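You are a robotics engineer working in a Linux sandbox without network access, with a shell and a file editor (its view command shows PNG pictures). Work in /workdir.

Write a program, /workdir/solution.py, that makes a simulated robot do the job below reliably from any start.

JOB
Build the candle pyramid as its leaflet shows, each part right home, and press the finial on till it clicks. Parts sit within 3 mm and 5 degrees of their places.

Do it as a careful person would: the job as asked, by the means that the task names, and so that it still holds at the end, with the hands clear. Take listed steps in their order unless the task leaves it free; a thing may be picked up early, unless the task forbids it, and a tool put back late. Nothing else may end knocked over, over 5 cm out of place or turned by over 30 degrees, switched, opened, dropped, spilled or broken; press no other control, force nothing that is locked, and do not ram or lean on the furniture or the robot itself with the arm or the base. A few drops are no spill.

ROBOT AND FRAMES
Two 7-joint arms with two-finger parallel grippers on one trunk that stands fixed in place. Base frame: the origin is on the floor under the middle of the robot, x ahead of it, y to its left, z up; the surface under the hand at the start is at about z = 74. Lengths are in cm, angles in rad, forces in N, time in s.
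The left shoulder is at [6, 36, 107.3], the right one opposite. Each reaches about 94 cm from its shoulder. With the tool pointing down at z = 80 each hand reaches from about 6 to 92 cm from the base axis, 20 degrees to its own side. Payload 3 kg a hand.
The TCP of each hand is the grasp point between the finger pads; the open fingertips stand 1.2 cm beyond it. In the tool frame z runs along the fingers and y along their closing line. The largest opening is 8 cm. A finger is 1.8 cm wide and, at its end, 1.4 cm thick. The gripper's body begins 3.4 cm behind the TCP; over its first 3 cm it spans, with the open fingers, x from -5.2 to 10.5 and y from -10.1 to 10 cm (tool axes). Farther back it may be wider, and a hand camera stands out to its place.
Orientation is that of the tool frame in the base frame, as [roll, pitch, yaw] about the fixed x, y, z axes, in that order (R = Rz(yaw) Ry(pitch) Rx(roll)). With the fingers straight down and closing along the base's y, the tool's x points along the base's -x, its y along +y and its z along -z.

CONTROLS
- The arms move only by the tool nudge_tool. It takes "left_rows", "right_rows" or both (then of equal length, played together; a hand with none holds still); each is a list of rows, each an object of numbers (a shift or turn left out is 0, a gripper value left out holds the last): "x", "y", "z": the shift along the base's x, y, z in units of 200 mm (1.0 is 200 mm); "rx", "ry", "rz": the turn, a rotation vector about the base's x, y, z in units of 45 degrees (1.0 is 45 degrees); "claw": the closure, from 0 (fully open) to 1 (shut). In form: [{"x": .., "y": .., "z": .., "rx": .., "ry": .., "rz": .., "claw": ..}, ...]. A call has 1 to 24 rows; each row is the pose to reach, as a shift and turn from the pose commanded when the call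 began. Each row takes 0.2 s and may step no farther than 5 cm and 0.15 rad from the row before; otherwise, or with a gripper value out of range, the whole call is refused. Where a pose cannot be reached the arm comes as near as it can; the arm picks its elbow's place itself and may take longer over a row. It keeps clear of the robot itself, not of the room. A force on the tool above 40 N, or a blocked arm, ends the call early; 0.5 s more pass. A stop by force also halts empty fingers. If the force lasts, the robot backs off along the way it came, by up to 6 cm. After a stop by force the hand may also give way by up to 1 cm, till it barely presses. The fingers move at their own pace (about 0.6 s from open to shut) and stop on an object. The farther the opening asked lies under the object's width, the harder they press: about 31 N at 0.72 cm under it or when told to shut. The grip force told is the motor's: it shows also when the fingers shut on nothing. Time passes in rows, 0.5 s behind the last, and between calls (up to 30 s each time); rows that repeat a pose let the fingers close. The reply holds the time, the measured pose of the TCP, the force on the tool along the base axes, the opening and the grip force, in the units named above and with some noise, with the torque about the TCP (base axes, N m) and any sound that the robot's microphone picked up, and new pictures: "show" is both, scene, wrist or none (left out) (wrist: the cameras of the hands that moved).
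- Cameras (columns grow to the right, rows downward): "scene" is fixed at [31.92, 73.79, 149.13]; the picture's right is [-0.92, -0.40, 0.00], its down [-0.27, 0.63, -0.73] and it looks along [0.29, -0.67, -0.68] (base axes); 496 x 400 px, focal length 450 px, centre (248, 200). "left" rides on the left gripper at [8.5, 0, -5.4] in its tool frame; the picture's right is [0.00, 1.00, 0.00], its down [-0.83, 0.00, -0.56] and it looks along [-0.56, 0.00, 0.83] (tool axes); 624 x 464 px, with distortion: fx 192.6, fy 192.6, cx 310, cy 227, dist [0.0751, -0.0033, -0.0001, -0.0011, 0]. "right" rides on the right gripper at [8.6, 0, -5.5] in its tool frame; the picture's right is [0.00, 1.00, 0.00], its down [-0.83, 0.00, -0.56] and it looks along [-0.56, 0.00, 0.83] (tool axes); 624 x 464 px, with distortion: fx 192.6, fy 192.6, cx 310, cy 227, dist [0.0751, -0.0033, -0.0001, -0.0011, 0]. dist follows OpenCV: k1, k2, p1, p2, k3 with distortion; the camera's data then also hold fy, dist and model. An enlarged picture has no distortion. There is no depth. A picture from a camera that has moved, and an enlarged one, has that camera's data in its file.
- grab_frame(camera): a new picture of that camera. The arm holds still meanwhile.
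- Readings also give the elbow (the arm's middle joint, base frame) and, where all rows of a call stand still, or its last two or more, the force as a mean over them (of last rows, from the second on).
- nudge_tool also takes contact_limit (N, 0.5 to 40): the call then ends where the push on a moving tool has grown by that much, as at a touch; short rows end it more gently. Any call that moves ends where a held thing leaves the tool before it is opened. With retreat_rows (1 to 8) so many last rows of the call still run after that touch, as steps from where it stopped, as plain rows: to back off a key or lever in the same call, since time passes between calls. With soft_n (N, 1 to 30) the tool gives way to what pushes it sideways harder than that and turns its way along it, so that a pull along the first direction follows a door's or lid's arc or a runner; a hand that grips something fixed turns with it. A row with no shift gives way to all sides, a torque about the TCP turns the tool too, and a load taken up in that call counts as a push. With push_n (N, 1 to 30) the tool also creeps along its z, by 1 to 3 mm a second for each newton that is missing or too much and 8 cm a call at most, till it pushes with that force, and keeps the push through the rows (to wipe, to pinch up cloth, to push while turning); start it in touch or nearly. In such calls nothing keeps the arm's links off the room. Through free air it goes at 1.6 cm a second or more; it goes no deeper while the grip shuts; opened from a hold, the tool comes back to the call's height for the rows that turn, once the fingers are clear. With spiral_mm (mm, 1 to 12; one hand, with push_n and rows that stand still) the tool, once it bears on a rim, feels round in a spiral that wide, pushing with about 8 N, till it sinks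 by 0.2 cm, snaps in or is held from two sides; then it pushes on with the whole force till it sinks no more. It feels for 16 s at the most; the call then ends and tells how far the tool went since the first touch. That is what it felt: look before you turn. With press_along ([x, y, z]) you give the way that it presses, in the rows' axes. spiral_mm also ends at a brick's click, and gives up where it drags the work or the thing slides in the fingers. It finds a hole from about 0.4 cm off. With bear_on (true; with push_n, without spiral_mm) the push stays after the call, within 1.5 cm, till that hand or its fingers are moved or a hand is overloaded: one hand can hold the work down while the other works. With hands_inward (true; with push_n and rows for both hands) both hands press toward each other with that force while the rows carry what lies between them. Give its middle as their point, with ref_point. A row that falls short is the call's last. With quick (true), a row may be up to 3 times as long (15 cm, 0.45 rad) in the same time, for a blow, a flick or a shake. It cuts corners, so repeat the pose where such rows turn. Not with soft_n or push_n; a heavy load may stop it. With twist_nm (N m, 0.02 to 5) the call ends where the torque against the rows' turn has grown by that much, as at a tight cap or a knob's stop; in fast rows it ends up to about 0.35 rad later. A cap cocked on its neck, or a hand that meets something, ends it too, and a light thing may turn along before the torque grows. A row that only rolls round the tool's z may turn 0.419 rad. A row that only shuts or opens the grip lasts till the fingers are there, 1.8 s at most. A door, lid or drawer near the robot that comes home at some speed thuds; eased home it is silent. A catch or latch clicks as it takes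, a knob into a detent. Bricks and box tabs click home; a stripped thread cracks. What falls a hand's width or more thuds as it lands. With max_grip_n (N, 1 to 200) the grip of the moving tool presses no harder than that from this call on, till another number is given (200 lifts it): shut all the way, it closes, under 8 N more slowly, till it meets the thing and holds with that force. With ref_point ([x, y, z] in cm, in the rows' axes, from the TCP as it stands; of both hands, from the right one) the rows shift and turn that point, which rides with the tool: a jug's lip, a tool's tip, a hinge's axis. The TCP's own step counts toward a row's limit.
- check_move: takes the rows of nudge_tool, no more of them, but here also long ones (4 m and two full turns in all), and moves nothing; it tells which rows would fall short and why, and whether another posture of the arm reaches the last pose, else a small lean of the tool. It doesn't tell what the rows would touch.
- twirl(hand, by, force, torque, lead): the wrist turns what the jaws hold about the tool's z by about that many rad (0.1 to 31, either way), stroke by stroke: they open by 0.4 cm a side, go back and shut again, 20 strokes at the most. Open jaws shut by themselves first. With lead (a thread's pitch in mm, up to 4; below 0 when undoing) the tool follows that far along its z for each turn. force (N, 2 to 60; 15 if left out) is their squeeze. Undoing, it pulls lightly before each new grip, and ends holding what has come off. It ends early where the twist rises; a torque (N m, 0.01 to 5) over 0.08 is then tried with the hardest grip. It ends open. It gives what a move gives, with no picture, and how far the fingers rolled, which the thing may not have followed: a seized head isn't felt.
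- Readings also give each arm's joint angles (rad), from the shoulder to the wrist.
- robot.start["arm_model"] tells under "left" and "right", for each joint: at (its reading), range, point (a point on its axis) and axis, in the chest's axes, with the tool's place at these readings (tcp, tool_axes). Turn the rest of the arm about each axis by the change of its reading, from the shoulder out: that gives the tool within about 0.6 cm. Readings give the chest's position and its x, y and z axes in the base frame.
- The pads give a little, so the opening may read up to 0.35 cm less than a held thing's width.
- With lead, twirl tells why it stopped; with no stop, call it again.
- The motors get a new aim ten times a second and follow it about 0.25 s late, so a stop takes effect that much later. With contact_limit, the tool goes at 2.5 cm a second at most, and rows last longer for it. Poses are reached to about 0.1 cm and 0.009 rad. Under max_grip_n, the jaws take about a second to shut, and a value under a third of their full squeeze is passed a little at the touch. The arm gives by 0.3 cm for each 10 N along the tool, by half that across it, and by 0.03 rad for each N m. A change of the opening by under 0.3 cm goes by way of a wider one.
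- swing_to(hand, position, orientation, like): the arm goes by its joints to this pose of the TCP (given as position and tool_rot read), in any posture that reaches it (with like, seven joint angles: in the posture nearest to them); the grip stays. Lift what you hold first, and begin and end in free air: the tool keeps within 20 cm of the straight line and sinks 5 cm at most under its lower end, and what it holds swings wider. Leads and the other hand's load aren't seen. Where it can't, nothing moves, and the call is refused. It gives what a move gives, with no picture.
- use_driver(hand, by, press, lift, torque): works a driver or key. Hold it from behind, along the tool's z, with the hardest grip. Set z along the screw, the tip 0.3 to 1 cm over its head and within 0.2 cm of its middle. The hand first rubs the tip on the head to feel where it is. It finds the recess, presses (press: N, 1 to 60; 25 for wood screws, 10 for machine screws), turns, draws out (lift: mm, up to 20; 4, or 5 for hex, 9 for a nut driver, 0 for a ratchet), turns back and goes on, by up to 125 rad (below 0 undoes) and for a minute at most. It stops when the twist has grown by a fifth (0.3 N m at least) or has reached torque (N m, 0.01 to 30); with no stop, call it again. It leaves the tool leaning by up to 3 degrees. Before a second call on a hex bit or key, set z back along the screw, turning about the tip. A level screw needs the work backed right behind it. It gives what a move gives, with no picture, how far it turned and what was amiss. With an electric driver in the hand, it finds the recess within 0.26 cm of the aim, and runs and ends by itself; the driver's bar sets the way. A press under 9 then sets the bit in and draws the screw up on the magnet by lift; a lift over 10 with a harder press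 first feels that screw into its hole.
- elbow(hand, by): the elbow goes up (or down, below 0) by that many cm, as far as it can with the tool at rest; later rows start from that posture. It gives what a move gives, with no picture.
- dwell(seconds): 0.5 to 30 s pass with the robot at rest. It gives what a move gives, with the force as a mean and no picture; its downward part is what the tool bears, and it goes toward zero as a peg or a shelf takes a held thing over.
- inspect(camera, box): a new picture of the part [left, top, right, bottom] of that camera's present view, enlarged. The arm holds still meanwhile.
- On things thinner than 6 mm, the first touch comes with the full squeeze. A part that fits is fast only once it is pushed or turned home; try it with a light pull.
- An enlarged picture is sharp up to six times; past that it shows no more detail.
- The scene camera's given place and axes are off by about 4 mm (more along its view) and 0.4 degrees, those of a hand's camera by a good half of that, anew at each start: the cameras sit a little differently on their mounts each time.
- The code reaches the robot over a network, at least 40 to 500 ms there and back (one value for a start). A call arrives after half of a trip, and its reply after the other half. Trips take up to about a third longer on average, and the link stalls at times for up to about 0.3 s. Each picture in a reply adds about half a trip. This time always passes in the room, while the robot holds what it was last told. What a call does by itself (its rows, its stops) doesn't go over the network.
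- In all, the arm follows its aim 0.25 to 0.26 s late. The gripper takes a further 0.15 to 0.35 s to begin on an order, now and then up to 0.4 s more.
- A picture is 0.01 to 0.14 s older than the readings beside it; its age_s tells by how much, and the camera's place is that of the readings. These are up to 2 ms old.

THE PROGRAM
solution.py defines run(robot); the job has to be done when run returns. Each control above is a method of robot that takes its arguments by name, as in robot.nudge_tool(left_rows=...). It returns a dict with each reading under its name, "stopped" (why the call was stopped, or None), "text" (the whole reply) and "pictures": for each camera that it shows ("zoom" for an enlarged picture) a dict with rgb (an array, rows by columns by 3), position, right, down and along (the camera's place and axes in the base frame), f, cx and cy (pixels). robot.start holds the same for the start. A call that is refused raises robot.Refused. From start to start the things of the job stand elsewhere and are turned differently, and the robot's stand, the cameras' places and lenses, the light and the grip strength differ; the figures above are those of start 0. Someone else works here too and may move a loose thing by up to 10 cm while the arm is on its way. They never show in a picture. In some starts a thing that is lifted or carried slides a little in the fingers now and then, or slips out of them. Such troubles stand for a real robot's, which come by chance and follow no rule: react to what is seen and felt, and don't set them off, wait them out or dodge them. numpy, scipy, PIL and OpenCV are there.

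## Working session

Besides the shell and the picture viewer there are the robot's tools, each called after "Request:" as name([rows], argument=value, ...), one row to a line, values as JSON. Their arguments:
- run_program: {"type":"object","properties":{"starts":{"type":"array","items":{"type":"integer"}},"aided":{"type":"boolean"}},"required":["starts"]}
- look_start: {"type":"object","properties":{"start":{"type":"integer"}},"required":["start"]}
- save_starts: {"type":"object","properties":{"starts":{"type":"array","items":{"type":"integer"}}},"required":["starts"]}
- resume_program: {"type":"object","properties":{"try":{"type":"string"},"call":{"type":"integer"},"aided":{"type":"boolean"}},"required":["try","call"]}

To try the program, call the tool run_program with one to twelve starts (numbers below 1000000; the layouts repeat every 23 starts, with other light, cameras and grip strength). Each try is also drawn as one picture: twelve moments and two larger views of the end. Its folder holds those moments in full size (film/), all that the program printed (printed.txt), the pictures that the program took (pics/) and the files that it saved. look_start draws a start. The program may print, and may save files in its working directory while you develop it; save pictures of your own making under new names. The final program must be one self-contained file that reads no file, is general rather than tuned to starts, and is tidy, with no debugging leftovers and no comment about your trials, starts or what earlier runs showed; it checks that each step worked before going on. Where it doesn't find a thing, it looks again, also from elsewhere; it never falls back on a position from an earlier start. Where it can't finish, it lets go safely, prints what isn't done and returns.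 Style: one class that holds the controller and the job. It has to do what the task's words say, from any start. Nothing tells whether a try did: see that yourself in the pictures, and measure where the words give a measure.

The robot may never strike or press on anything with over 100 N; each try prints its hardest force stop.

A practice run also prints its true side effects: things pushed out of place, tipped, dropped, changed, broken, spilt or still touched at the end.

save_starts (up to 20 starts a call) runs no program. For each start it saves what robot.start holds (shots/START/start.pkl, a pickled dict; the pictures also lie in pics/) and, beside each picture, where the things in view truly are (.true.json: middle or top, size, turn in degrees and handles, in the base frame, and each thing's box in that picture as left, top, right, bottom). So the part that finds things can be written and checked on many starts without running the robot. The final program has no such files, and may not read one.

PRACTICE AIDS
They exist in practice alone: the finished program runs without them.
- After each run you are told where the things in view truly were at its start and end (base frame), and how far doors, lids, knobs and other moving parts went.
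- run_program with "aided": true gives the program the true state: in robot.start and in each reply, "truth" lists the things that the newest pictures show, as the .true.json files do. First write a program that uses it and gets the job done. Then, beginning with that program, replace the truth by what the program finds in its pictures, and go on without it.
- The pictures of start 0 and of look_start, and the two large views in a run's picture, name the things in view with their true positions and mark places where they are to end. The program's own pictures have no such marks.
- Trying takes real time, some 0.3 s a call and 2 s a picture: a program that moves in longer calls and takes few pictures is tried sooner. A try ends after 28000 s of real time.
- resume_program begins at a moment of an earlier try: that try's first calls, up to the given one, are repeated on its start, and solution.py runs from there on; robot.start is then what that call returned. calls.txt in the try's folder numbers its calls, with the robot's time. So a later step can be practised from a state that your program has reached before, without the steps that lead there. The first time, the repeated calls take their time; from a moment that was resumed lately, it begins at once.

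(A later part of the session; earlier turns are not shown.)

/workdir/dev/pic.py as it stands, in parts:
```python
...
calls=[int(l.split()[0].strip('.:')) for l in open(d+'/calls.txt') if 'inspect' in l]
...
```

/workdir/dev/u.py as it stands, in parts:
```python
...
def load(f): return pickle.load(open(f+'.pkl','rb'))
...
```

```bash
cd /workdir && cat dev/mkresume.py dev/trace.py | cut -c1-260; ls runs/042_start242/film; grep -v inspect runs/042_start242/calls.txt | awk '$1>346' | awk '{printf "%s:%s:%s ",$1,$2,substr($4,1,2)}' | cut -c1-1500; cat src/50_arms.py
```

```text
"""mkresume.py RUN_START record# : writes /tmp/resume.py, a tail (after trace.py) that goes on from that record's state"""
exec(open('/workdir/dev/rp.py').read().split("if __name__")[0])
import base64, zlib
r,n=sys.argv[1],int(sys.argv[2]); d=records(r)[n]; d.pop('views')
st=pickle.load(open('/workdir/shots/%s/start.pkl'%r.split('_')[1],'rb')); st=dict(st,pictures={k:dict(v,rgb=np.zeros(np.shape(v['rgb']),np.uint8)) for k,v in st['pictures'].items()})
x=pickle.load(open(sorted(glob.glob(rundir(r)+'/lay*.pkl'))[int(sys.argv[3]) if len(sys.argv)>3 else 0],'rb'))
blob=base64.b64encode(zlib.compress(pickle.dumps((d,st,x['clutter'],x['table'])))).decode()
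open('/tmp/resume.py','w').write('''
import base64, zlib
BLOB=%r
def run(robot):
    d,st,clutter,table=pickle.loads(zlib.decompress(base64.b64decode(BLOB)))
    class Proxy:
        start=st
        def __getattr__(_,n): return getattr(robot,n)
    b=Traced(Proxy()); _B.append(b); K={k.name:k for k in [BASE,VANE_TRAY,CANDLE_TRAY,LEAFLET,*STEPS]}
    b.things=[Record(kind=K[n],place=p,seat=s,aside=False) for n,p,s in d['things']]; b.ground=d['ground']; b.clutter=clutter; b.table=table; b.calibrated=True; b.surveys=1
    for a,x in zip(b.arms,d['arms']): vars(a).update({k:x[k] for k in('tone','correction','shift','bias')})
    b.stay(b.arms[0],1); skip=[1]; survey=b.survey
    b.survey=lambda: skip.pop() if skip else survey()
    global LIMIT; LIMIT=b.t+400
    try: b.build()
    except Cut as e: print('CUT',e)
'''%blob); print(d['t'],d['what'],len(blob))


import pickle, time, traceback, warnings
warnings.filterwarnings('ignore',message='Gimbal')
LIMIT=2400
class Cut(BaseException): pass
_register=register
def register(view,*a):
    old=view.place; _register(view,*a); _B[0].log('   reg',np.round((view.place-old)[:3,3],2))
_B=[]
def _show(T): return '(%.2f %.2f %.2f | %.1f %.1f %.1f)'%(*T[:3,3],*np.degrees(Rotation.from_matrix(T[:3,:3]).as_euler('xyz')))
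_judged=judged_fit; _FITS=[]
def judged_fit(*a,**k):
    f=_judged(*a,**k); _FITS.append(f); return f
class Traced(Builder):
    def __init__(s,robot):
        s.f=open('log.txt','w'); s.d=open('fits.pkl','wb'); s.t=0; s.n=0; s.calls=0; s.fits=0; s.brief=[]; s.quiet=False; super().__init__(robot)
    def log(s,*a): print('%6.1f c%d'%(s.t,s.calls),*a,file=s.f,flush=True)
    def read(s,r):
        s.t=r['t']; s.calls+=r is not s.robot.start; return super().read(r)
    def attempt(s,action,*a):
        if s.t>LIMIT: raise Cut('time')
        def logged():
            try: action(*a)
            except Exception as e:
                s.log('SETBACK',repr(e)[:200], '' if isinstance(e,RuntimeError) else traceback.format_exc()); s.stalls=getattr(s,'stalls',[])+[sum(t.seat is not None for t in s.things)]
                if len(s.stalls)>3 and s.stalls[-1]<=s.stalls[-4]: raise Cut('stuck')
                raise
        return super().attempt(logged)
    def advance(s):
        if s.t>LIMIT: raise Cut('time')
        super().advance()
    def straighten(s,arm,c):
        old=arm.joints; n=s.calls; super().straighten(arm,c)
        if s.calls>n: s.log('   straighten',arm.name,'%.1f'%c,np.round(old,1),np.round(arm.joints,1))
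    def clings(s,arm,thing):
        global likeness
        keep=likeness; got=[]
        def likeness(*a): got.append(keep(*a)); return got[-1]
        try: r=super().clings(arm,thing)
        finally: likeness=keep
        s.log('  CLINGS' if r else '  free',thing.kind.name,np.round(got[0],2))
        return r
    def sound(s,p): s.log('  sound',np.round(p)); return super().sound(p)
    def find_spin(s,thing,views):
        old=thing.place; super().find_spin(thing,views); s.log('  spin',thing.kind.name,'%.1f'%np.degrees(wrapped(heading(thing.place)-heading(old))))
    def secure(s,a): s.log('  SECURE',a.load.kind.name,a.opening); super().secure(a); s.log('  SECURE held',a.opening)
    def command(s,arm,steps,opening=None,**o):
        rob=s.robot; s.last=None
        class Spy:
            def nudge_tool(_,**k): s.last=rob.nudge_tool(**k); return s.last
            def __getattr__(_,n): return getattr(rob,n)
        s.robot=Spy()
        try: return super().command(arm,steps,opening,**o)
        finally:
            s.robot=rob; r=s.last
            if r:
                extra=[l[:200] for l in r['text'].split('\n') if l.strip() and not l.startswith(('left_','right_','chest','t:','left joints','right joints','stops so far'))]
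                extra=['TOUCH'+l[14:18] if 'as much as was asked' in l else l for l in extra]
                if extra or (o and set(o)!={'contact_limit'}) or (opening and len(steps)==2 and not steps.any()): s.log('   cmd',arm.name[0],len(steps),o,_show(arm.tool),'F',r[arm.name+'_force'],'w',arm.opening,r[arm.name+'_gripper_force'],*extra)
    def snap(s,*a):
        v=super().snap(*a); v.index=s.n; s.n+=1; s.calls+=1; return v
    def state(s): return dict(things=[(t.kind.name,t.place,t.seat) for t in s.things],ground=s.ground,arms=[dict(tool=a.tool,opening=a.opening,joints=a.joints,tone=a.tone,correction=a.correction,shift=a.shift,bias=a.bias,load=[k for k,t in enumerate(s.things) 
    def dump(s,what,views,**k):
        pickle.dump(dict(what=what,t=s.t,**s.state(),views=[dict(index=v.index,arm=v.arm.name,place=v.place,given=v.given,reading=v.reading,f=v.f,centre=v.centre,hands=[(0 if h is FINGER else 1 if h is PALM else 2,p) for h,p in v.hands]) for v in views],**k),s
    def refit(s,thing,views,about=None):
        s.dump('refit',views,thing=[k for k,t in enumerate(s.things) if t is thing][0],about=about); old=thing.place; _FITS.clear(); ok=super().refit(thing,views,about)
        s.log('  fit#%d'%(s.fits-1),thing.kind.name,'held' if s.holder(thing) else 'loose' if thing.seat is None else 'seated','OK' if ok else 'FAILED',['%.2f/%.2f'%(f.score,f.quality) for f in _FITS],'sh %.1f'%_FITS[0].shown,'d',np.round(thing.place[:3,3]-old
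        return ok
    def take_stock(s,views):
        s.dump('stock',views); super().take_stock(views); s.log('stock#%d'%(s.fits-1),'missing',[k.name for k in (BASE,VANE_TRAY,CANDLE_TRAY,LEAFLET,*STEPS) if s.missing(k)])
    def survey(s):
        s.log('SURVEY'); super().survey()
        for t in s.things: s.log('    ',t.kind.name,t.seat,_show(t.place))
        for a in s.arms: s.log('    cal',_show(a.correction),np.round(a.shift,2),np.round(a.bias,2))
        pickle.dump(dict(things=[(t.kind.name,t.place) for t in s.things],seats=[t.seat for t in s.things],clutter=s.clutter,table=s.table),open('lay%d.pkl'%s.surveys,'wb'))
    def act(s,name,m):
        s.log(name.upper(),m.thing.kind.name,m.arm.name,'cost %.1f'%m.cost,'seat',m.seat,'aside' if m.aside else '','grip',_show(m.grip.tool),'skew %.2f'%m.skew,'asp',_show(m.aspect)[16:],'goal',_show(m.goal),'cpu %.0f'%time.process_time())
        try: getattr(Builder,name)(s,m)
        except Exception as e: s.log('TROUBLE',repr(e)); raise
    def shove(s,m): s.log('TURN',m.thing.kind.name,m.arm.name,'%.0f cost %.1f'%(np.degrees(turn_of(m.places[-1]@inverse(m.places[0]))[2]),m.cost)); super().shove(m)
    def set_down(s,a): s.log('SET_DOWN',a.load.kind.name); super().set_down(a)
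    def review(s,*a): s.log('REVIEW'); super().review(*a)
    def fetch(s,m): s.act('fetch',m)
    def seat(s,m): s.act('seat',m)
    def rake(s,m): s.log('  stroke',np.round(m.stroke.sweep,1),m.far.kind.name,_show(m.far.place)); s.act('rake',m)
    def lay_down(s,m): s.act('lay_down',m)
    def note_seat(s,thing,*a):
        old=thing.place; was=thing.seat; super().note_seat(thing,*a)
        if was is None and thing.seat is None and length((old[:3,3]-s.centre())[:2])>12: return
        if not a or thing.seat is None and was is not None: s.log('  NOTE',thing.kind.name,thing.seat,'off',np.round(old[:3,3]-thing.place[:3,3],2),'%.1f deg'%np.degrees(turn_between(old,thing.place)))
    def bring(s,arm,place,*a):
        r=super().bring(arm,place,*a)
        s.log('   bring',a,'rest',np.round((arm.load.place-place)[:3,3],2),'%.1f deg'%np.degrees(turn_between(arm.load.place,place))); return r
    def take_post(s,arm,point,*a):
        ok=super().take_post(arm,point,*a); s.log('   post',arm.name,ok,np.round((arm.tool@arm.lens.mount)[:3,3]-point),np.round(arm.joints,1)); return ok
    def travel(s,arm,target,*a,**k):
        super().travel(arm,target,*a,**k); s.log('   travel',arm.name,_show(arm.tool),np.round(arm.joints,1),'planned',np.round(solve_arm(arm,arm.tool[None])[0][0],1))
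def run(robot):
    b=Traced(robot); _B.append(b)
    try: b.build()
    except Cut as e: print('CUT',e)
    except Exception: print(traceback.format_exc()[-400:]); b.log(traceback.format_exc())
    print('t %.0f cpu %.0f'%(b.t,time.process_time()))
00_0s.png
01_42s.png
02_107s.png
03_157s.png
04_241s.png
05_331s.png
06_491s.png
07_606s.png
08_836s.png
09_1035s.png
10_1357s.png
11_1432s.png
348:742.7:nu 350:745.9:nu 352:748.8:nu 353:750.2:sw 355:753.3:nu 357:756.2:nu 359:759.3:nu 361:763.6:nu 363:769.3:nu 365:773.7:nu 366:777.3:sw 368:781.0:nu 370:790.6:nu 371:792.1:sw 373:793.5:nu 375:797.7:nu 376:798.7:nu 377:799.5:nu 378:800.5:nu 379:805.6:nu 380:808.4:nu 381:809.2:nu 382:810.0:nu 383:810.8:nu 384:815.4:nu 385:817.2:sw 387:820.2:nu 389:823.2:nu 391:825.6:nu 393:829.1:nu 395:831.9:nu 397:835.7:nu 399:838.9:nu 401:844.3:nu 403:849.9:nu 405:852.6:nu 406:853.9:sw 408:857.5:nu 409:859.4:sw 411:869.1:nu 412:870.7:sw 414:872.4:nu 416:877.1:nu 417:877.9:nu 418:878.8:nu 419:879.6:nu 420:883.7:nu 421:886.7:nu 422:887.6:nu 423:888.4:nu 424:889.2:nu 425:893.8:nu 426:895.5:sw 428:899.0:nu 430:901.8:nu 432:905.1:nu 434:908.8:nu 436:911.7:nu 438:915.4:nu 440:918.8:nu 442:922.9:nu 444:927.6:nu 446:930.5:nu 448:934.2:nu 449:936.2:sw 451:946.1:nu 453:947.5:nu 455:951.7:nu 456:952.6:nu 457:953.5:nu 458:954.4:nu 459:958.0:nu 460:960.6:nu 461:961.5:nu 462:962.4:nu 463:963.2:nu 464:967.9:nu 466:970.8:nu 468:973.7:nu 470:976.2:nu 472:979.8:nu 473:981.3:sw 475:984.8:nu 477:987.7:nu 479:990.3:nu 481:994.5:nu 482:995.8:sw 484:1000.8:nu 486:1005.4:nu 487:1007.3:sw 489:1010.2:nu 491:1020.1:nu 492:1021.6:sw 494:1023.0:nu 496:1028.0:nu 497:1028.8:nu 498:1029.6:nu 499:1030.4:nu 500:1034.8:nu 501:1037.7:nu 502:1038.5:nu 503:1039.5:nu 504:1040.5:nu 505:1045.2:nu 507:1048.0:nu 509:1051.1:nu 511:1053.7:nu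 513:1056.4:nu 515:1059.4:nu 517:1062.9:nu 519:1066.1:nu 521:1071.2:nu 523:1076.2:nu 525:1
# ---------------------------------------------------------------- the hands and the arms
FINGER = make_shape(prism(STEEL, [(0, 1.2), (0, -.5), (.9, -2.2), (.9, -3.4), (2.5, -3.4), (2.5, -2.2), (1.5, -.5),
                                  (1.5, 1.2)], -.9, .9, ACROSS_X, .33))
PALM = make_shape(
    prism(STEEL, [(-1.8, -3.4), (-2.3, -10.5), (2.3, -10.5), (1.8, -3.4)], -10.3, 10.3, ACROSS_Y, .6),
    prism(STEEL, [(-1.8, -3.5), (-3.2, -9), (-3.2, -11.3), (3.2, -11.3), (3.2, -9), (1.8, -3.5)], -6, 6, ACROSS_Y, .6))
FITTINGS = make_shape(
    block(STEEL, (-5.2, -2), (-1.7, 1.7), (-8.2, -4.4), step=.6),
    prism(STEEL, [(2.5, -9), (2.5, -10.5), (8, -9.2), (11.1, -6.9), (9.2, -4.8), (7.3, -6.1)], -1.3, 1.3, ACROSS_Y, .6),
    prism(STEEL, circle(4.6, 16), -16, -11.2, step=.8), prism(STEEL, circle(5.5, 16), -26, -16, step=1.5),
    block(STEEL, (-2.5, 2.5), (-9.5, 9.5), (-15.5, -11), step=1))
HAND_BALLS = np.array([(0, 0, -2), (0, -5, -7), (0, 5, -7), (6, 0, -7), (0, 0, -15), (0, 0, -23)], float)
FOREARM_BALLS = np.array([(-.5, 0), (4, 0), (8, 0), (8, 7), (6, 14), (2, 20), (0, 27), (0, 35)])    # inward, back
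BALL, LINK = 7.0, 6.2   # the radius of these balls against the other arm, and against things
FULL_OPENING = 8.0
CAMERA, CAMERA_PITCH = np.array([8.5, 0, -5.4]), 0.98    # its place on the hand, and its dip with the fingers down


def skin(shape, spacing):
    """Points about that far apart on a shape's surface, those on its creases first."""
    points = np.vstack([shape.edges[shape.crease > 0, 0], shape.faces[:, 0]])
    return points[np.unique(np.floor(points / spacing), axis=0, return_index=True)[1]].astype(np.float32)


FINGER_SKIN = np.vstack([FINGER.hull, skin(FINGER, 0.6)])
BODY_SKIN = np.vstack([PALM.hull, FITTINGS.hull, skin(PALM, 1.2), skin(FITTINGS, 1.2)])


def finger_places(opening):
    return [spin(angle) @ pose((0, opening / 2, 0)) for angle in (0, np.pi)]


def finger_skin(opening):
    return np.vstack([moved(place, FINGER_SKIN) for place in finger_places(opening)])


def hand_bodies(tool, opening):
    return [(FINGER, tool @ place) for place in finger_places(opening - 0.1)] + [(PALM, tool), (FITTINGS, tool)]


def pointing(position, yaw=0.0, tilt=0.0):
    """A tool pose with the fingers down, tilted ahead (camera low) and then turned about the vertical."""
    return pose(position, (0, 0, yaw)) @ pose(turn=(0, np.pi - tilt, 0))


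def frame(position, axes):
    place = pose(position)
    place[:3, :3] = Rotation.from_matrix(np.transpose(axes)).as_matrix()
    return place


def tool_pose(name, reply):
    return pose(reply[f'{name}_position'], Rotation.from_euler('xyz', reply[f'{name}_tool_rot']).as_rotvec())


def camera_pose(picture):
    return frame(picture['position'], [picture[axis] for axis in ('right', 'down', 'along')])


def make_arm(name, start):
    """An arm's kinematic model in the base frame and its camera, yet to be calibrated."""
    model, chest = start['arm_model'][name], frame(start['chest position'], start['chest axes'])
    axes, (low, high) = unit(model['axis']) @ chest[:3, :3].T, np.transpose(model['range'])
    margins = np.array([.08, .08, .08, .08, .08, .08, .25])
    picture = start['pictures'][name]
    lens = Record(f=picture['f'], centre=np.array([picture['cx'], picture['cy']]), dist=picture['dist'],
                  size=np.array(np.shape(picture['rgb'])[1::-1]),
                  mount=inverse(tool_pose(name, start)) @ camera_pose(picture))
    return Record(name=name, side=1 if name == 'left' else -1, at=np.array(model['at']), axes=axes,
                  points=moved(chest, np.array(model['point'])), crosses=np.cross(np.eye(3), axes[:, None]),
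                  home=chest @ frame(model['tcp'], model['tool_axes']),
                  low=np.maximum(low + margins, [-9, -9, -9, 0.62, -2.3, 0.2, -9]),
                  high=np.minimum(high - margins, [9, 9, 9, 9, 2.3, 9, 9]),
                  lens=lens, correction=np.eye(4), shift=np.zeros(3), bias=np.zeros(3), tone=None,
                  play=np.zeros(3), load=None, grip=None, failures=[], trail=[])


def arm_chain(arm, joints):
    """The tool's poses, and each joint's points and axes, for rows of joint angles."""
    turn, shift = np.tile(np.eye(3), (len(joints), 1, 1)), 0
    points, axes = np.empty((2, len(joints), 7, 3))
    for k, angle in enumerate((joints - arm.at).T[..., None, None]):
        points[:, k], axes[:, k] = turn @ arm.points[k] + shift, turn @ arm.axes[k]
        cross = arm.crosses[k]
        turn = turn @ (np.eye(3) + np.sin(angle) * cross + (1 - np.cos(angle)) * (cross @ cross))
        shift = points[:, k] - turn @ arm.points[k]
    tools = np.tile(np.eye(4), (len(joints), 1, 1))
    tools[:, :3, :3], tools[:, :3, 3] = turn, shift
    return tools @ arm.home, points, axes


def arm_balls(arm, joints):
    """Centres of the balls that cover the forearm and the wrist."""
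    _, points, axes = arm_chain(arm, joints)
    wrist, inward, along = points[:, 5], -arm.side * axes[:, 5], axes[:, 4]
    back = along * np.sign(((points[:, 3] - wrist) * along).sum(1, keepdims=True))
    return wrist[:, None] + FOREARM_BALLS @ np.stack([inward, back], 1)


def spread_over(tools, points):
    """Points given in the tool frame, for each of the tool poses."""
    return points @ tools[:, :3, :3].transpose(0, 2, 1) + tools[:, None, :3, 3]


def solve_arm(arm, targets):
    """Joint angles with the elbow up for each tool pose, and their strain (infinite where out of reach)."""
    joints = np.tile(arm.at * [1, 1, 0, 1, 0, 1, 1], (len(targets), 1))
    middle, ease = (arm.low + arm.high) / 2, np.array([1, 1, .6, 1, 1, 1, 3])
    for attempt in range(16):
        tools, points, axes = arm_chain(arm, joints)
        twist = np.cross(tools[:, :3, :3], targets[:, :3, :3], axis=1).sum(2)
        error = np.c_[(targets[:, :3, 3] - tools[:, :3, 3]) / 40, twist / 2]
        if attempt == 0:
            match = (tools[:, :3, :2] * targets[:, :3, :2]).sum((1, 2))
            joints[:, 6] += np.arctan2((twist * axes[:, 6]).sum(1), match)
            continue
        rates = np.concatenate([np.cross(axes, tools[:, None, :3, 3] - points) / 40, axes], 2)
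        pull = -joints * [0, 0, .15, 0, .1, 0, 0] * (attempt < 12)
        eased = rates * ease[:, None]
        wanted = error - np.einsum('njk,nj->nk', rates, pull)
        step = pull + (eased @ np.linalg.solve(rates.transpose(0, 2, 1) @ eased + 0.004 * np.eye(6),
                                               wanted[..., None]))[..., 0]
        joints += step / np.maximum(1, np.abs(step).max(1, keepdims=True) / 0.5)
        joints[:, :6] = np.clip(joints[:, :6], arm.low[:6], arm.high[:6])
    joints[:, 6] = middle[6] + wrapped(joints[:, 6] - middle[6])
    margin = np.minimum(joints - arm.low, arm.high - joints)
    crossed = np.maximum(0, -arm.side * points[:, 5, 1] - 8)
    strain = np.square(np.maximum(0, 1 - margin / 0.4)).sum(1) + (crossed / 14) ** 2
    strain += 0.2 * joints[:, 4] ** 2 + (joints[:, 2] / 1.4) ** 4
    return joints, np.where((length(error) < 0.004) & (margin.min(1) >= 0) & (crossed < 28), strain, np.inf)


def planned_posture(arm):
    """The joint angles planned for the tool's present pose, and how far (rad) the shoulder has strayed from them."""
    (joints,), (strain,) = solve_arm(arm, arm.reading[None])
    return joints, np.abs(joints - arm.joints)[:3].max() if strain < np.inf else 0.0


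def within_reach(arm, tools):
    """The tool poses, with those that are too far away drawn in towards the shoulder."""
    tools, far = tools.copy(), np.arange(len(tools))
    for _ in range(10):
        joints, strain = solve_arm(arm, tools[far])
        far = far[np.isinf(strain) & (joints[:, 3] < arm.low[3] + 0.15)]
        if not len(far):
            break
        tools[far, :2, 3] -= 1.5 * unit(tools[far, :2, 3] - arm.points[1, :2])
    return tools
```

```bash
cd /workdir && cat dev/pic.py | cut -c1-300; python - <<'E'
import json,glob,os,numpy as np
d='/workdir/runs/042_start242'
ins=[(int(l.split()[0]),l.split()[1]) for l in open(d+'/calls.txt') if 'inspect' in l]
pics=sorted(glob.glob(d+'/pics/*_zoom.json'),key=lambda p:int(os.path.basename(p).split('_')[0]))
print(len(ins),len(pics))
for (c,t),p in zip(ins,pics):
    if 135<c<335:
        j=json.load(open(p)); print(c,t,os.path.basename(p),np.round(j['position'],1),np.round(j['along'],2))
E
```

```text
"""pic.py RUN call... : the pictures taken at these calls"""
exec(open('/workdir/dev/rp.py').read().split("if __name__")[0])
d=rundir(sys.argv[1]); pics=sorted(glob.glob(d+'/pics/*_zoom.png'),key=lambda p:int(os.path.basename(p).split('_')[0]))
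calls=[int(l.split()[0].strip('.:')) for l in open(d+'/calls.txt') if 'inspect' in l]
ims=[]
for c in map(int,sys.argv[2:]):
    k=int(np.argmin(np.abs(np.array(calls)-c))); im=cv2.imread(pics[k]); cv2.putText(im,'c%d'%calls[k],(3,20),0,.7,(0,255,255),2); ims.append(im)
sheet(ims,min(4,len(ims)) if len(ims)>3 else len(ims),w=400)
251 251
136 293.7 159_zoom.json [71.1 27.7 79.7] [ 0.01 -0.91 -0.41]
138 296.9 161_zoom.json [71.  27.7 84.7] [ 0.01 -0.91 -0.41]
139 297.0 162_zoom.json [ 57.1 -16.7 103.2] [-0.1   0.94 -0.33]
141 330.8 165_zoom.json [78.  38.9 94.5] [ 0.57 -0.31 -0.76]
144 335.7 168_zoom.json [78.2 38.8 87.4] [ 0.54 -0.29 -0.79]
149 342.8 173_zoom.json [78.4 39.  87.9] [ 0.53 -0.29 -0.8 ]
151 351.3 176_zoom.json [71.3 40.8 87.3] [-0.52 -0.32 -0.79]
155 356.7 180_zoom.json [71.4 40.7 84.4] [-0.52 -0.31 -0.8 ]
157 359.8 182_zoom.json [71.4 40.7 89.5] [-0.52 -0.31 -0.8 ]
159 393.5 185_zoom.json [79.5 44.6 90.6] [-0.01 -1.   -0.  ]
162 397.1 188_zoom.json [79.7 44.7 86.1] [-0.01 -1.   -0.02]
167 404.2 193_zoom.json [79.8 44.6 86.5] [-0.02 -1.   -0.01]
171 418.4 198_zoom.json [67.5 46.2 93. ] [-0.   -0.02 -1.  ]
175 427.1 202_zoom.json [67.4 46.  93.1] [ 0.   -0.01 -1.  ]
180 434.3 207_zoom.json [67.4 46.4 88.6] [ 0.   -0.01 -1.  ]
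183 442.3 211_zoom.json [ 46.   26.4 112.5] [ 0.35 -0.44 -0.83]
185 445.0 213_zoom.json [ 71.8  24.2 112.2] [ 0.35 -0.44 -0.83]
187 447.9 215_zoom.json [ 70.5  52.5 112.6] [ 0.35 -0.44 -0.83]
189 450.6 217_zoom.json [ 45.8  56.3 112.2] [ 0.35 -0.44 -0.83]
191 453.4 219_zoom.json [ 46.  -19.1 112.3] [ 0.35  0.44 -0.83]
193 456.2 221_zoom.json [ 71.8 -17.1 112.5] [ 0.34  0.44 -0.83]
195 459.2 223_zoom.json [ 70.3 -45.1 112.4] [ 0.35  0.44 -0.83]
197 461.9 225_zoom.json [ 45.8 -49.3 112.3] [ 0.36  0.43 -0.83]
199 465.6 228_zoom.json [80.8 35.  91.2] [ 0.11 -0.99 -0.1 ]
201 470.2 230_zoom.json [81.1 -8.4 91.5] [ 0.1   0.99 -0.1 ]
204 474.6 233_zoom.json [57.8 28.1 96.8] [ 0.26 -0.91 -0.33]
207 479.6 236_zoom.json [ 46.3 -12.8 107.3] [ 0.27  0.91 -0.33]
210 490.8 240_zoom.json [ 74.5  50.7 105.3] [ 0.56  0.01 -0.83]
212 492.2 242_zoom.json [ 74.6  45.7 105.3] [ 0.56  0.01 -0.83]
223 512.3 253_zoom.json [ 51.2   5.8 112.5] [ 0.35  0.44 -0.83]
225 515.4 255_zoom.json [ 73.1   5.  112.3] [ 0.35  0.44 -0.83]
227 518.2 258_zoom.json [ 75.6  31.7 112.2] [ 0.35  0.44 -0.83]
229 520.9 260_zoom.json [ 51.1  35.9 112.4] [ 0.35  0.44 -0.82]
232 526.5 263_zoom.json [ 51.3 -13.  112.4] [ 0.35 -0.45 -0.82]
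234 529.3 265_zoom.json [ 75.8 -11.2 112.4] [ 0.35 -0.44 -0.83]
236 532.3 267_zoom.json [ 75.4 -39.  112.6] [ 0.35 -0.44 -0.83]
238 535.2 269_zoom.json [ 51.6 -43.  112.3] [ 0.35 -0.44 -0.83]
241 540.9 272_zoom.json [57.6 -1.6 96.9] [ 0.9   0.27 -0.33]
243 545.8 275_zoom.json [ 71.9 -28.3  97.9] [ 0.48  0.87 -0.09]
246 552.4 278_zoom.json [57.6 27.9 96.8] [ 0.27 -0.91 -0.33]
248 556.0 280_zoom.json [81.4 -8.4 91.7] [ 0.1   0.99 -0.1 ]
251 566.6 283_zoom.json [ 74.4  50.7 105.2] [ 0.56  0.   -0.83]
253 568.2 285_zoom.json [ 74.3  45.6 105.2] [ 0.56 -0.   -0.83]
265 591.9 298_zoom.json [ 45.3  16.  112.5] [ 0.56 -0.   -0.83]
267 594.9 300_zoom.json [ 71.3  13.9 112.5] [ 0.56  0.   -0.83]
269 598.0 302_zoom.json [ 69.4  42.  112.3] [ 0.56 -0.   -0.83]
271 600.5 304_zoom.json [ 45.4  46.1 112.2] [ 0.56  0.   -0.83]
273 603.5 306_zoom.json [ 45.5 -15.8 112.5] [ 0.56 -0.   -0.83]
275 606.4 309_zoom.json [ 71.5 -14.1 112.4] [ 0.56  0.   -0.83]
277 609.4 311_zoom.json [ 69.4 -41.9 112.1] [ 0.56 -0.   -0.83]
279 611.9 313_zoom.json [ 45.4 -46.1 112.5] [ 0.56 -0.01 -0.83]
281 617.2 315_zoom.json [81.2 35.1 91.5] [-0.38 -0.91 -0.14]
283 622.4 317_zoom.json [81.2 -8.7 91.6] [ 0.11  0.99 -0.1 ]
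286 626.6 320_zoom.json [57.5 27.9 96.9] [ 0.26 -0.91 -0.33]
289 631.9 323_zoom.json [ 46.2 -12.6 107.5] [ 0.27  0.91 -0.33]
292 642.0 327_zoom.json [ 74.4  50.6 105.3] [ 0.57  0.   -0.82]
294 643.4 329_zoom.json [ 74.2  45.5 105.4] [ 0.57  0.   -0.82]
306 665.6 341_zoom.json [ 45.9  26.5 112.2] [ 0.35 -0.44 -0.83]
308 668.3 343_zoom.json [ 72.2  24.4 112.2] [ 0.34 -0.44 -0.83]
310 671.2 345_zoom.json [ 69.9  52.4 112.4] [ 0.35 -0.44 -0.83]
312 673.8 347_zoom.json [ 45.8  56.3 112.4] [ 0.35 -0.43 -0.83]
314 676.6 350_zoom.json [ 45.9 -19.2 112.6] [ 0.35  0.43 -0.83]
316 679.4 352_zoom.json [ 71.9 -17.1 112.1] [ 0.35  0.44 -0.82]
318 683.2 354_zoom.json [ 70.1 -44.8 112.3] [ 0.35  0.44 -0.83]
320 686.5 356_zoom.json [ 46.  -49.3 112.4] [ 0.35  0.45 -0.82]
322 690.7 358_zoom.json [81.2 35.2 91.3] [ 0.1  -0.99 -0.09]
324 696.0 360_zoom.json [81.1 -8.8 91.3] [ 0.11  0.99 -0.1 ]
326 698.9 362_zoom.json [57.5 27.9 96.9] [ 0.27 -0.91 -0.33]
329 705.0 365_zoom.json [ 46.3 -12.4 107.6] [ 0.26  0.91 -0.33]
331 713.5 368_zoom.json [ 74.4  50.7 105.3] [ 0.56 -0.   -0.83]
333 714.9 370_zoom.json [ 74.4  45.7 105.1] [ 0.56 -0.   -0.83]
```

```bash
cd /workdir && cat src/82_survey.py
```

```text
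    # ------------------------------------------------------------ surveying the table
    def floor(self, without=None):
        """The height map of the low things on which others may rest."""
        things = self.all_of(BASE, CANDLE_TRAY, VANE_TRAY, TURNTABLE)
        bodies = [(thing.kind.shape, thing.place) for thing in things if thing is not without]
        return cv2.erode(height_map(bodies, self.ground, self.ground + 3.3), disc(0.3))

    def free_fit(self, kind, start, views, others):
        """A fit of a thing that is neither held nor seated; all but the parts stand flat on the table."""
        def fitted(start):
            return judged_fit(kind.shape, start, views, others, LOOSE if kind.carrier else FLAT,
                              reach=0.4 + 0.03 * kind.shape.radius)

        fit = fitted(start if kind.carrier else pose((*start[:2, 3], self.ground), heading(start) * UP))
        if kind is VANE and fit.score > FOUND / 2:
            twin = fit.place @ stem_roll(np.pi)
            if peg_evidence(twin, views, others) > peg_evidence(fit.place, views, others) + 0.05:
                return fitted(twin)
        return fit

    def adopt(self, kind, starts, views):
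        """Takes the starts that fit the views well as things of that kind, as many as are missing."""
        fits = [self.free_fit(kind, start, views, self.bodies()) for start in starts]
        for fit in sorted(fits, key=lambda f: -f.score):
            if fit.score > FOUND and self.missing(kind) and not coincides(kind.shape, fit.place, self.bodies()):
                self.things.append(Record(kind=kind, place=fit.place, seat=None, aside=False))

    def missing(self, kind):
        return kind.count - len(self.all_of(kind))

    def search(self, kind, views, area):
        """Looks for the missing things of a kind: in their rack and on their seats first, then all over the area."""
        self.adopt(kind, self.slot_places(kind) + self.seat_places(kind), views)
        if self.missing(kind):
            mark_known(views, self.bodies())
            count = self.missing(kind) + (self.surveys > 1)
            if kind.material == FELT:
                starts = tray_guesses(kind, views, self.ground, self.table)
            else:
                starts = guesses(kind, views, self.floor(), area, 9 + 3 * count)[:2 + 2 * count]
            self.adopt(kind, starts, views)

    def take_stock(self, views):
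        """Finds the things that are missing in the views, and maps whatever else lies on the table."""
        for kind in VANE_TRAY, CANDLE_TRAY, LEAFLET, TURNTABLE:
            if self.missing(kind):
                self.search(kind, views, self.table)
        mark_known(views, self.bodies())
        unknown = np.uint8(clutter_map(views, self.ground, self.table) > self.ground + 0.3)
        heaps = cv2.morphologyEx(unknown, cv2.MORPH_OPEN, disc(4.5))
        printed = height_map([(LEAFLET.shape, leaflet.place) for leaflet in self.all_of(LEAFLET)], 0) > 0
        area = cv2.dilate(np.uint8(self.table), disc(2)) > (heaps | printed)
        for kind in CANDLE, PILLAR, BAR, VANE, HUB, TREE, TOADSTOOL, ACORN, FINIAL:
            if self.missing(kind):
                self.search(kind, views, area)
        mark_known(views, self.bodies())
        self.clutter = clutter_map(views, self.ground, self.table)

    def first_look(self, views):
        """Finds the table and the base, and calibrates the cameras on the base: from afar, then from near."""
        for arm in self.arms:
            arm.tone = table_tone([view for view in views if view.arm is arm])
        self.things, self.table = [], table_cells(views, self.ground)
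        self.search(BASE, views, self.table)
        if self.missing(BASE):
            raise RuntimeError('the base is not in sight')
        base = self.things[0]
        base.place = calibrate(self.arms, views, base.place)
        self.take_stock(views)
        views += self.side_views(3, 11)
        base.place = calibrate(self.arms, views, base.place)
        self.ground, self.calibrated = base.place[2, 3], True
        for arm in self.arms:
            self.stay(arm, 1)

    def find_base(self, views):
        """Finds the base again, wherever it now stands with all that sits on it."""
        base = self.all_of(BASE)[0]
        if not self.refit(base, views):
            mark_known(views, [])
            fits = [self.free_fit(BASE, start, views, [])
                    for start in guesses(BASE, views, height_map([], self.ground), self.table, 12)[:4]]
            fit = max(fits, key=lambda f: f.score, default=None)
            if not fit or fit.score < FOUND / 2:
                raise RuntimeError('the base is not in sight')
            self.relocate(base, nearest_alike(BASE, fit.place, base.place))

    def review(self, things, views):
        """Measures the things anew, forgets those that are gone and notes which parts sit home."""
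        for thing in things:
            if not self.refit(thing, views):
                self.forget(thing)
            elif thing.kind.carrier:
                self.note_seat(thing, 1 if thing.seat is None else 2)

    def survey(self):
        """Looks the table over and brings all that is known up to date; where a part lies close to an unknown
        thing, it also takes that thing's heights."""
        views = self.overview()
        if not self.calibrated:
            self.first_look(views)
        self.find_base(views)
        if self.riders(self.all_of(BASE)[0]):
            views += self.side_views(9, 12)
        self.review([thing for thing in self.in_order()[1:] if not self.holder(thing)], views)
        self.take_stock(views)
        for thing in self.in_order():
            if thing.kind.carrier and thing.seat is None and not self.holder(thing):
                self.note_seat(thing)
        near, sounded = cv2.dilate(self.clutter, np.ones((81, 81))), []
        for point in [moved(thing.place, thing.kind.shape.middle) for thing in self.loose(*STEPS)]:
            if height_at(near, point) > self.ground + 4 and all(length(point - other) > 9 for other in sounded):
                sounded.append(point)
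                views.append(self.sound(point))
        if sounded:
            mark_known(views, self.bodies())
            self.clutter = clutter_map(views, self.ground, self.table)

    # ------------------------------------------------------------ keeping track
    def in_order(self):
        return [thing for kind in (BASE, CANDLE_TRAY, VANE_TRAY, LEAFLET, *STEPS) for thing in self.all_of(kind)]

    def forget(self, thing):
        self.things = [t for t in self.things if t is not thing]
        for rider in self.riders(thing):
            rider.seat = None

    def relocate(self, thing, place):
        """Notes a new pose of a thing and of all that sits on it."""
        for rider in self.riders(thing):
            self.relocate(rider, place @ inverse(thing.place) @ rider.place)
        thing.place = place
        arm = self.holder(thing)
        if arm:
            arm.grip = Record(tool=inverse(place) @ arm.tool, width=arm.grip.width, cost=0)

    def find_spin(self, thing, views):
        """Finds how far the turntable or the hub has spun, by its pegs or sockets and the parts on them, from
        the views that show them all; of turns that look alike, it takes the least."""
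        key = moved(thing.place, thing.kind.key.edges[:, 0])
        views = [view for view in views if in_picture(view, pixels_of(view, key)[0]).all()]
        riders = [rider for rider in self.riders(thing) if length(rider.kind.seats[0][:2, 3]) > 0]
        angles = np.linspace(-0.5, 0.5, 181) * (2 * np.pi if riders and thing.kind is TURNTABLE else thing.kind.period)
        turns = np.array([thing.place @ spin(angle) @ inverse(thing.place) for angle in angles])
        mark_known(views, [], [(arm.load.kind.shape, arm.load.place) for arm in self.arms if arm.load])
        scores = likeness(thing.kind.key, turns @ thing.place, views, 0.12) + 0.01
        scores += sum(likeness(rider.kind.shape, turns @ rider.place, views, 0.3) for rider in riders)
        best = np.argmax(scores * (1 + 0.2 * np.exp(-np.square(angles / 0.15))))
        for body in thing, *riders:
            body.place = turns[best] @ body.place

    def second_guesses(self, thing, views, lost):
        """Other likely poses of a thing: between the pads, near its last pose or, if lost, lying close by."""
        kind, arm = thing.kind, self.holder(thing)
        mark_known(views, self.bodies(thing))
        if arm:
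            places = places_in_jaws(arm)
            return places[distinct(kind, places, likeness(kind.shape, places, views, 0.25, 70), 3)]
        starts = polished(kind, np.array([thing.place] * 5), views, 1.2)[:2]
        if lost and kind.carrier:
            near = length(MAP_SPOTS - moved(thing.place, kind.mark)[:2]) < 6
            starts = guesses(kind, views, self.floor(thing), near, 8)[:2] + starts
        return [start for start in starts if not coincides(kind.shape, start, self.bodies(thing))]

    def refit(self, thing, views, about=None):
        """Measures a thing anew near its last pose; tells whether it is there, as it is taken to be while hidden."""
        def fitted(start):
            if arm:
                return judged_fit(kind.shape, start, views, others, HELD, arm.tool)
            if thing.seat is not None:
                return judged_fit(shape, start, views, others, SEATED, thing.place if about is None else about)
            return self.free_fit(kind, start, views, others)

        kind, arm = thing.kind, self.holder(thing)
        if thing.seat is not None and kind.key:
            self.find_spin(thing, views)
        shape, members = self.measured(thing)
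        others = self.bodies(*members)
        fit = fitted(places_in_jaws(arm)[0] if arm else thing.place)
        unseen = fit.shown < (HIDDEN / 3 if thing.seat is None else HIDDEN)
        if thing.seat is None and fit.score < (SURE if kind.carrier else FOUND):
            for start in self.second_guesses(thing, views, fit.score < FOUND):
                second = fitted(start)
                fit = second if second.score > fit.score + 0.05 else fit
        if fit.score > (FOUND if thing.seat is None and not arm else FOUND / 2):
            self.relocate(thing, nearest_alike(kind, fit.place, thing.place))
            return True
        return unseen

    def must_refit(self, thing, views, about=None):
        if not self.refit(thing, views, about):
            raise RuntimeError(f'the {thing.kind.name} is not where it was expected')

    def note_seat(self, thing, leniency=1.0):
        """Notes whether a part sits right home, and on which seat; for the finial it is the click that tells."""
        kind, thing.seat = thing.kind, None
        if kind is FINIAL:
            leniency = 3 * self.clicked
        for seat, place in zip(self.free_seats(kind), self.seat_places(kind)):
            homes = place @ pose(turn=(0, SAG * (kind is VANE), 0)) @ kind.aspects[kind.aspect_costs <= ALIKE]
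            home = homes[turn_between(homes, thing.place).argmin()]
            turn = angle_between(home[:3, 2], thing.place[:3, 2]) if is_round(kind) else turn_between(home, thing.place)
            off = moved(thing.place - home, kind.shape.middle * is_round(kind))
            if length(off / (0.4, 0.4, 0.25)) < leniency and turn < 0.11 * leniency:
                thing.seat = seat
                if kind is not VANE:
                    self.relocate(thing, seated_pose(kind, home, thing.place))
```

```bash
cd /workdir && python dev/pic.py 042_242 141 159 167 171 175 180 185 187 210 212 225 227 && echo ok
```

```text
ok
```

View /tmp/a.png

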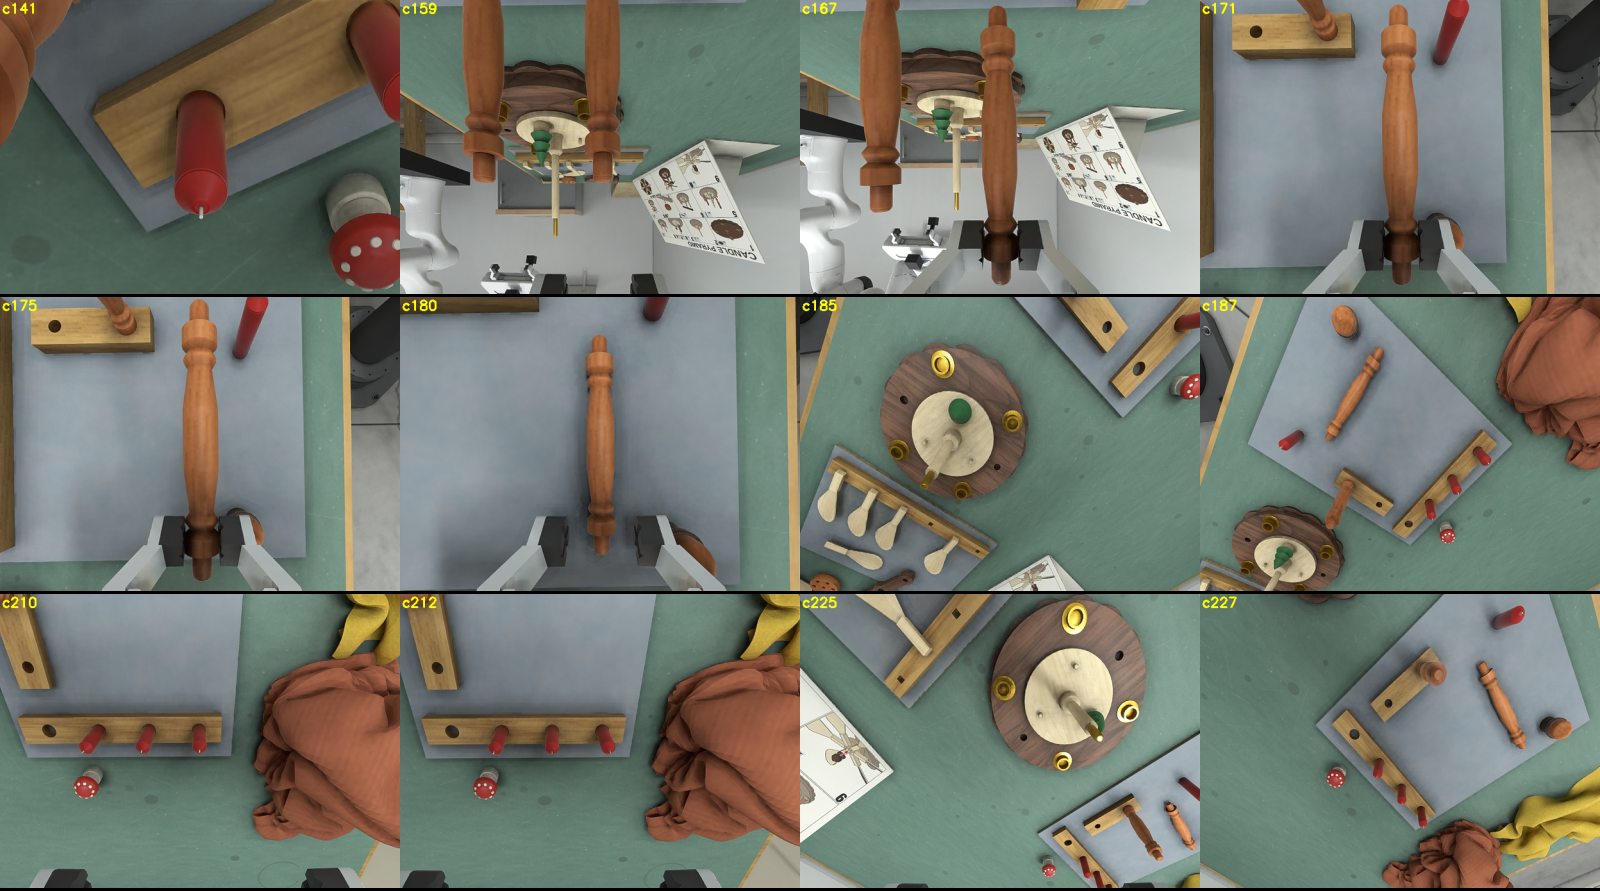

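Request:
save_starts(starts=[242])

```text
shots/242: start.pkl, pics/000_scene.true.json, pics/000_right.true.json, pics/000_left.true.json
```

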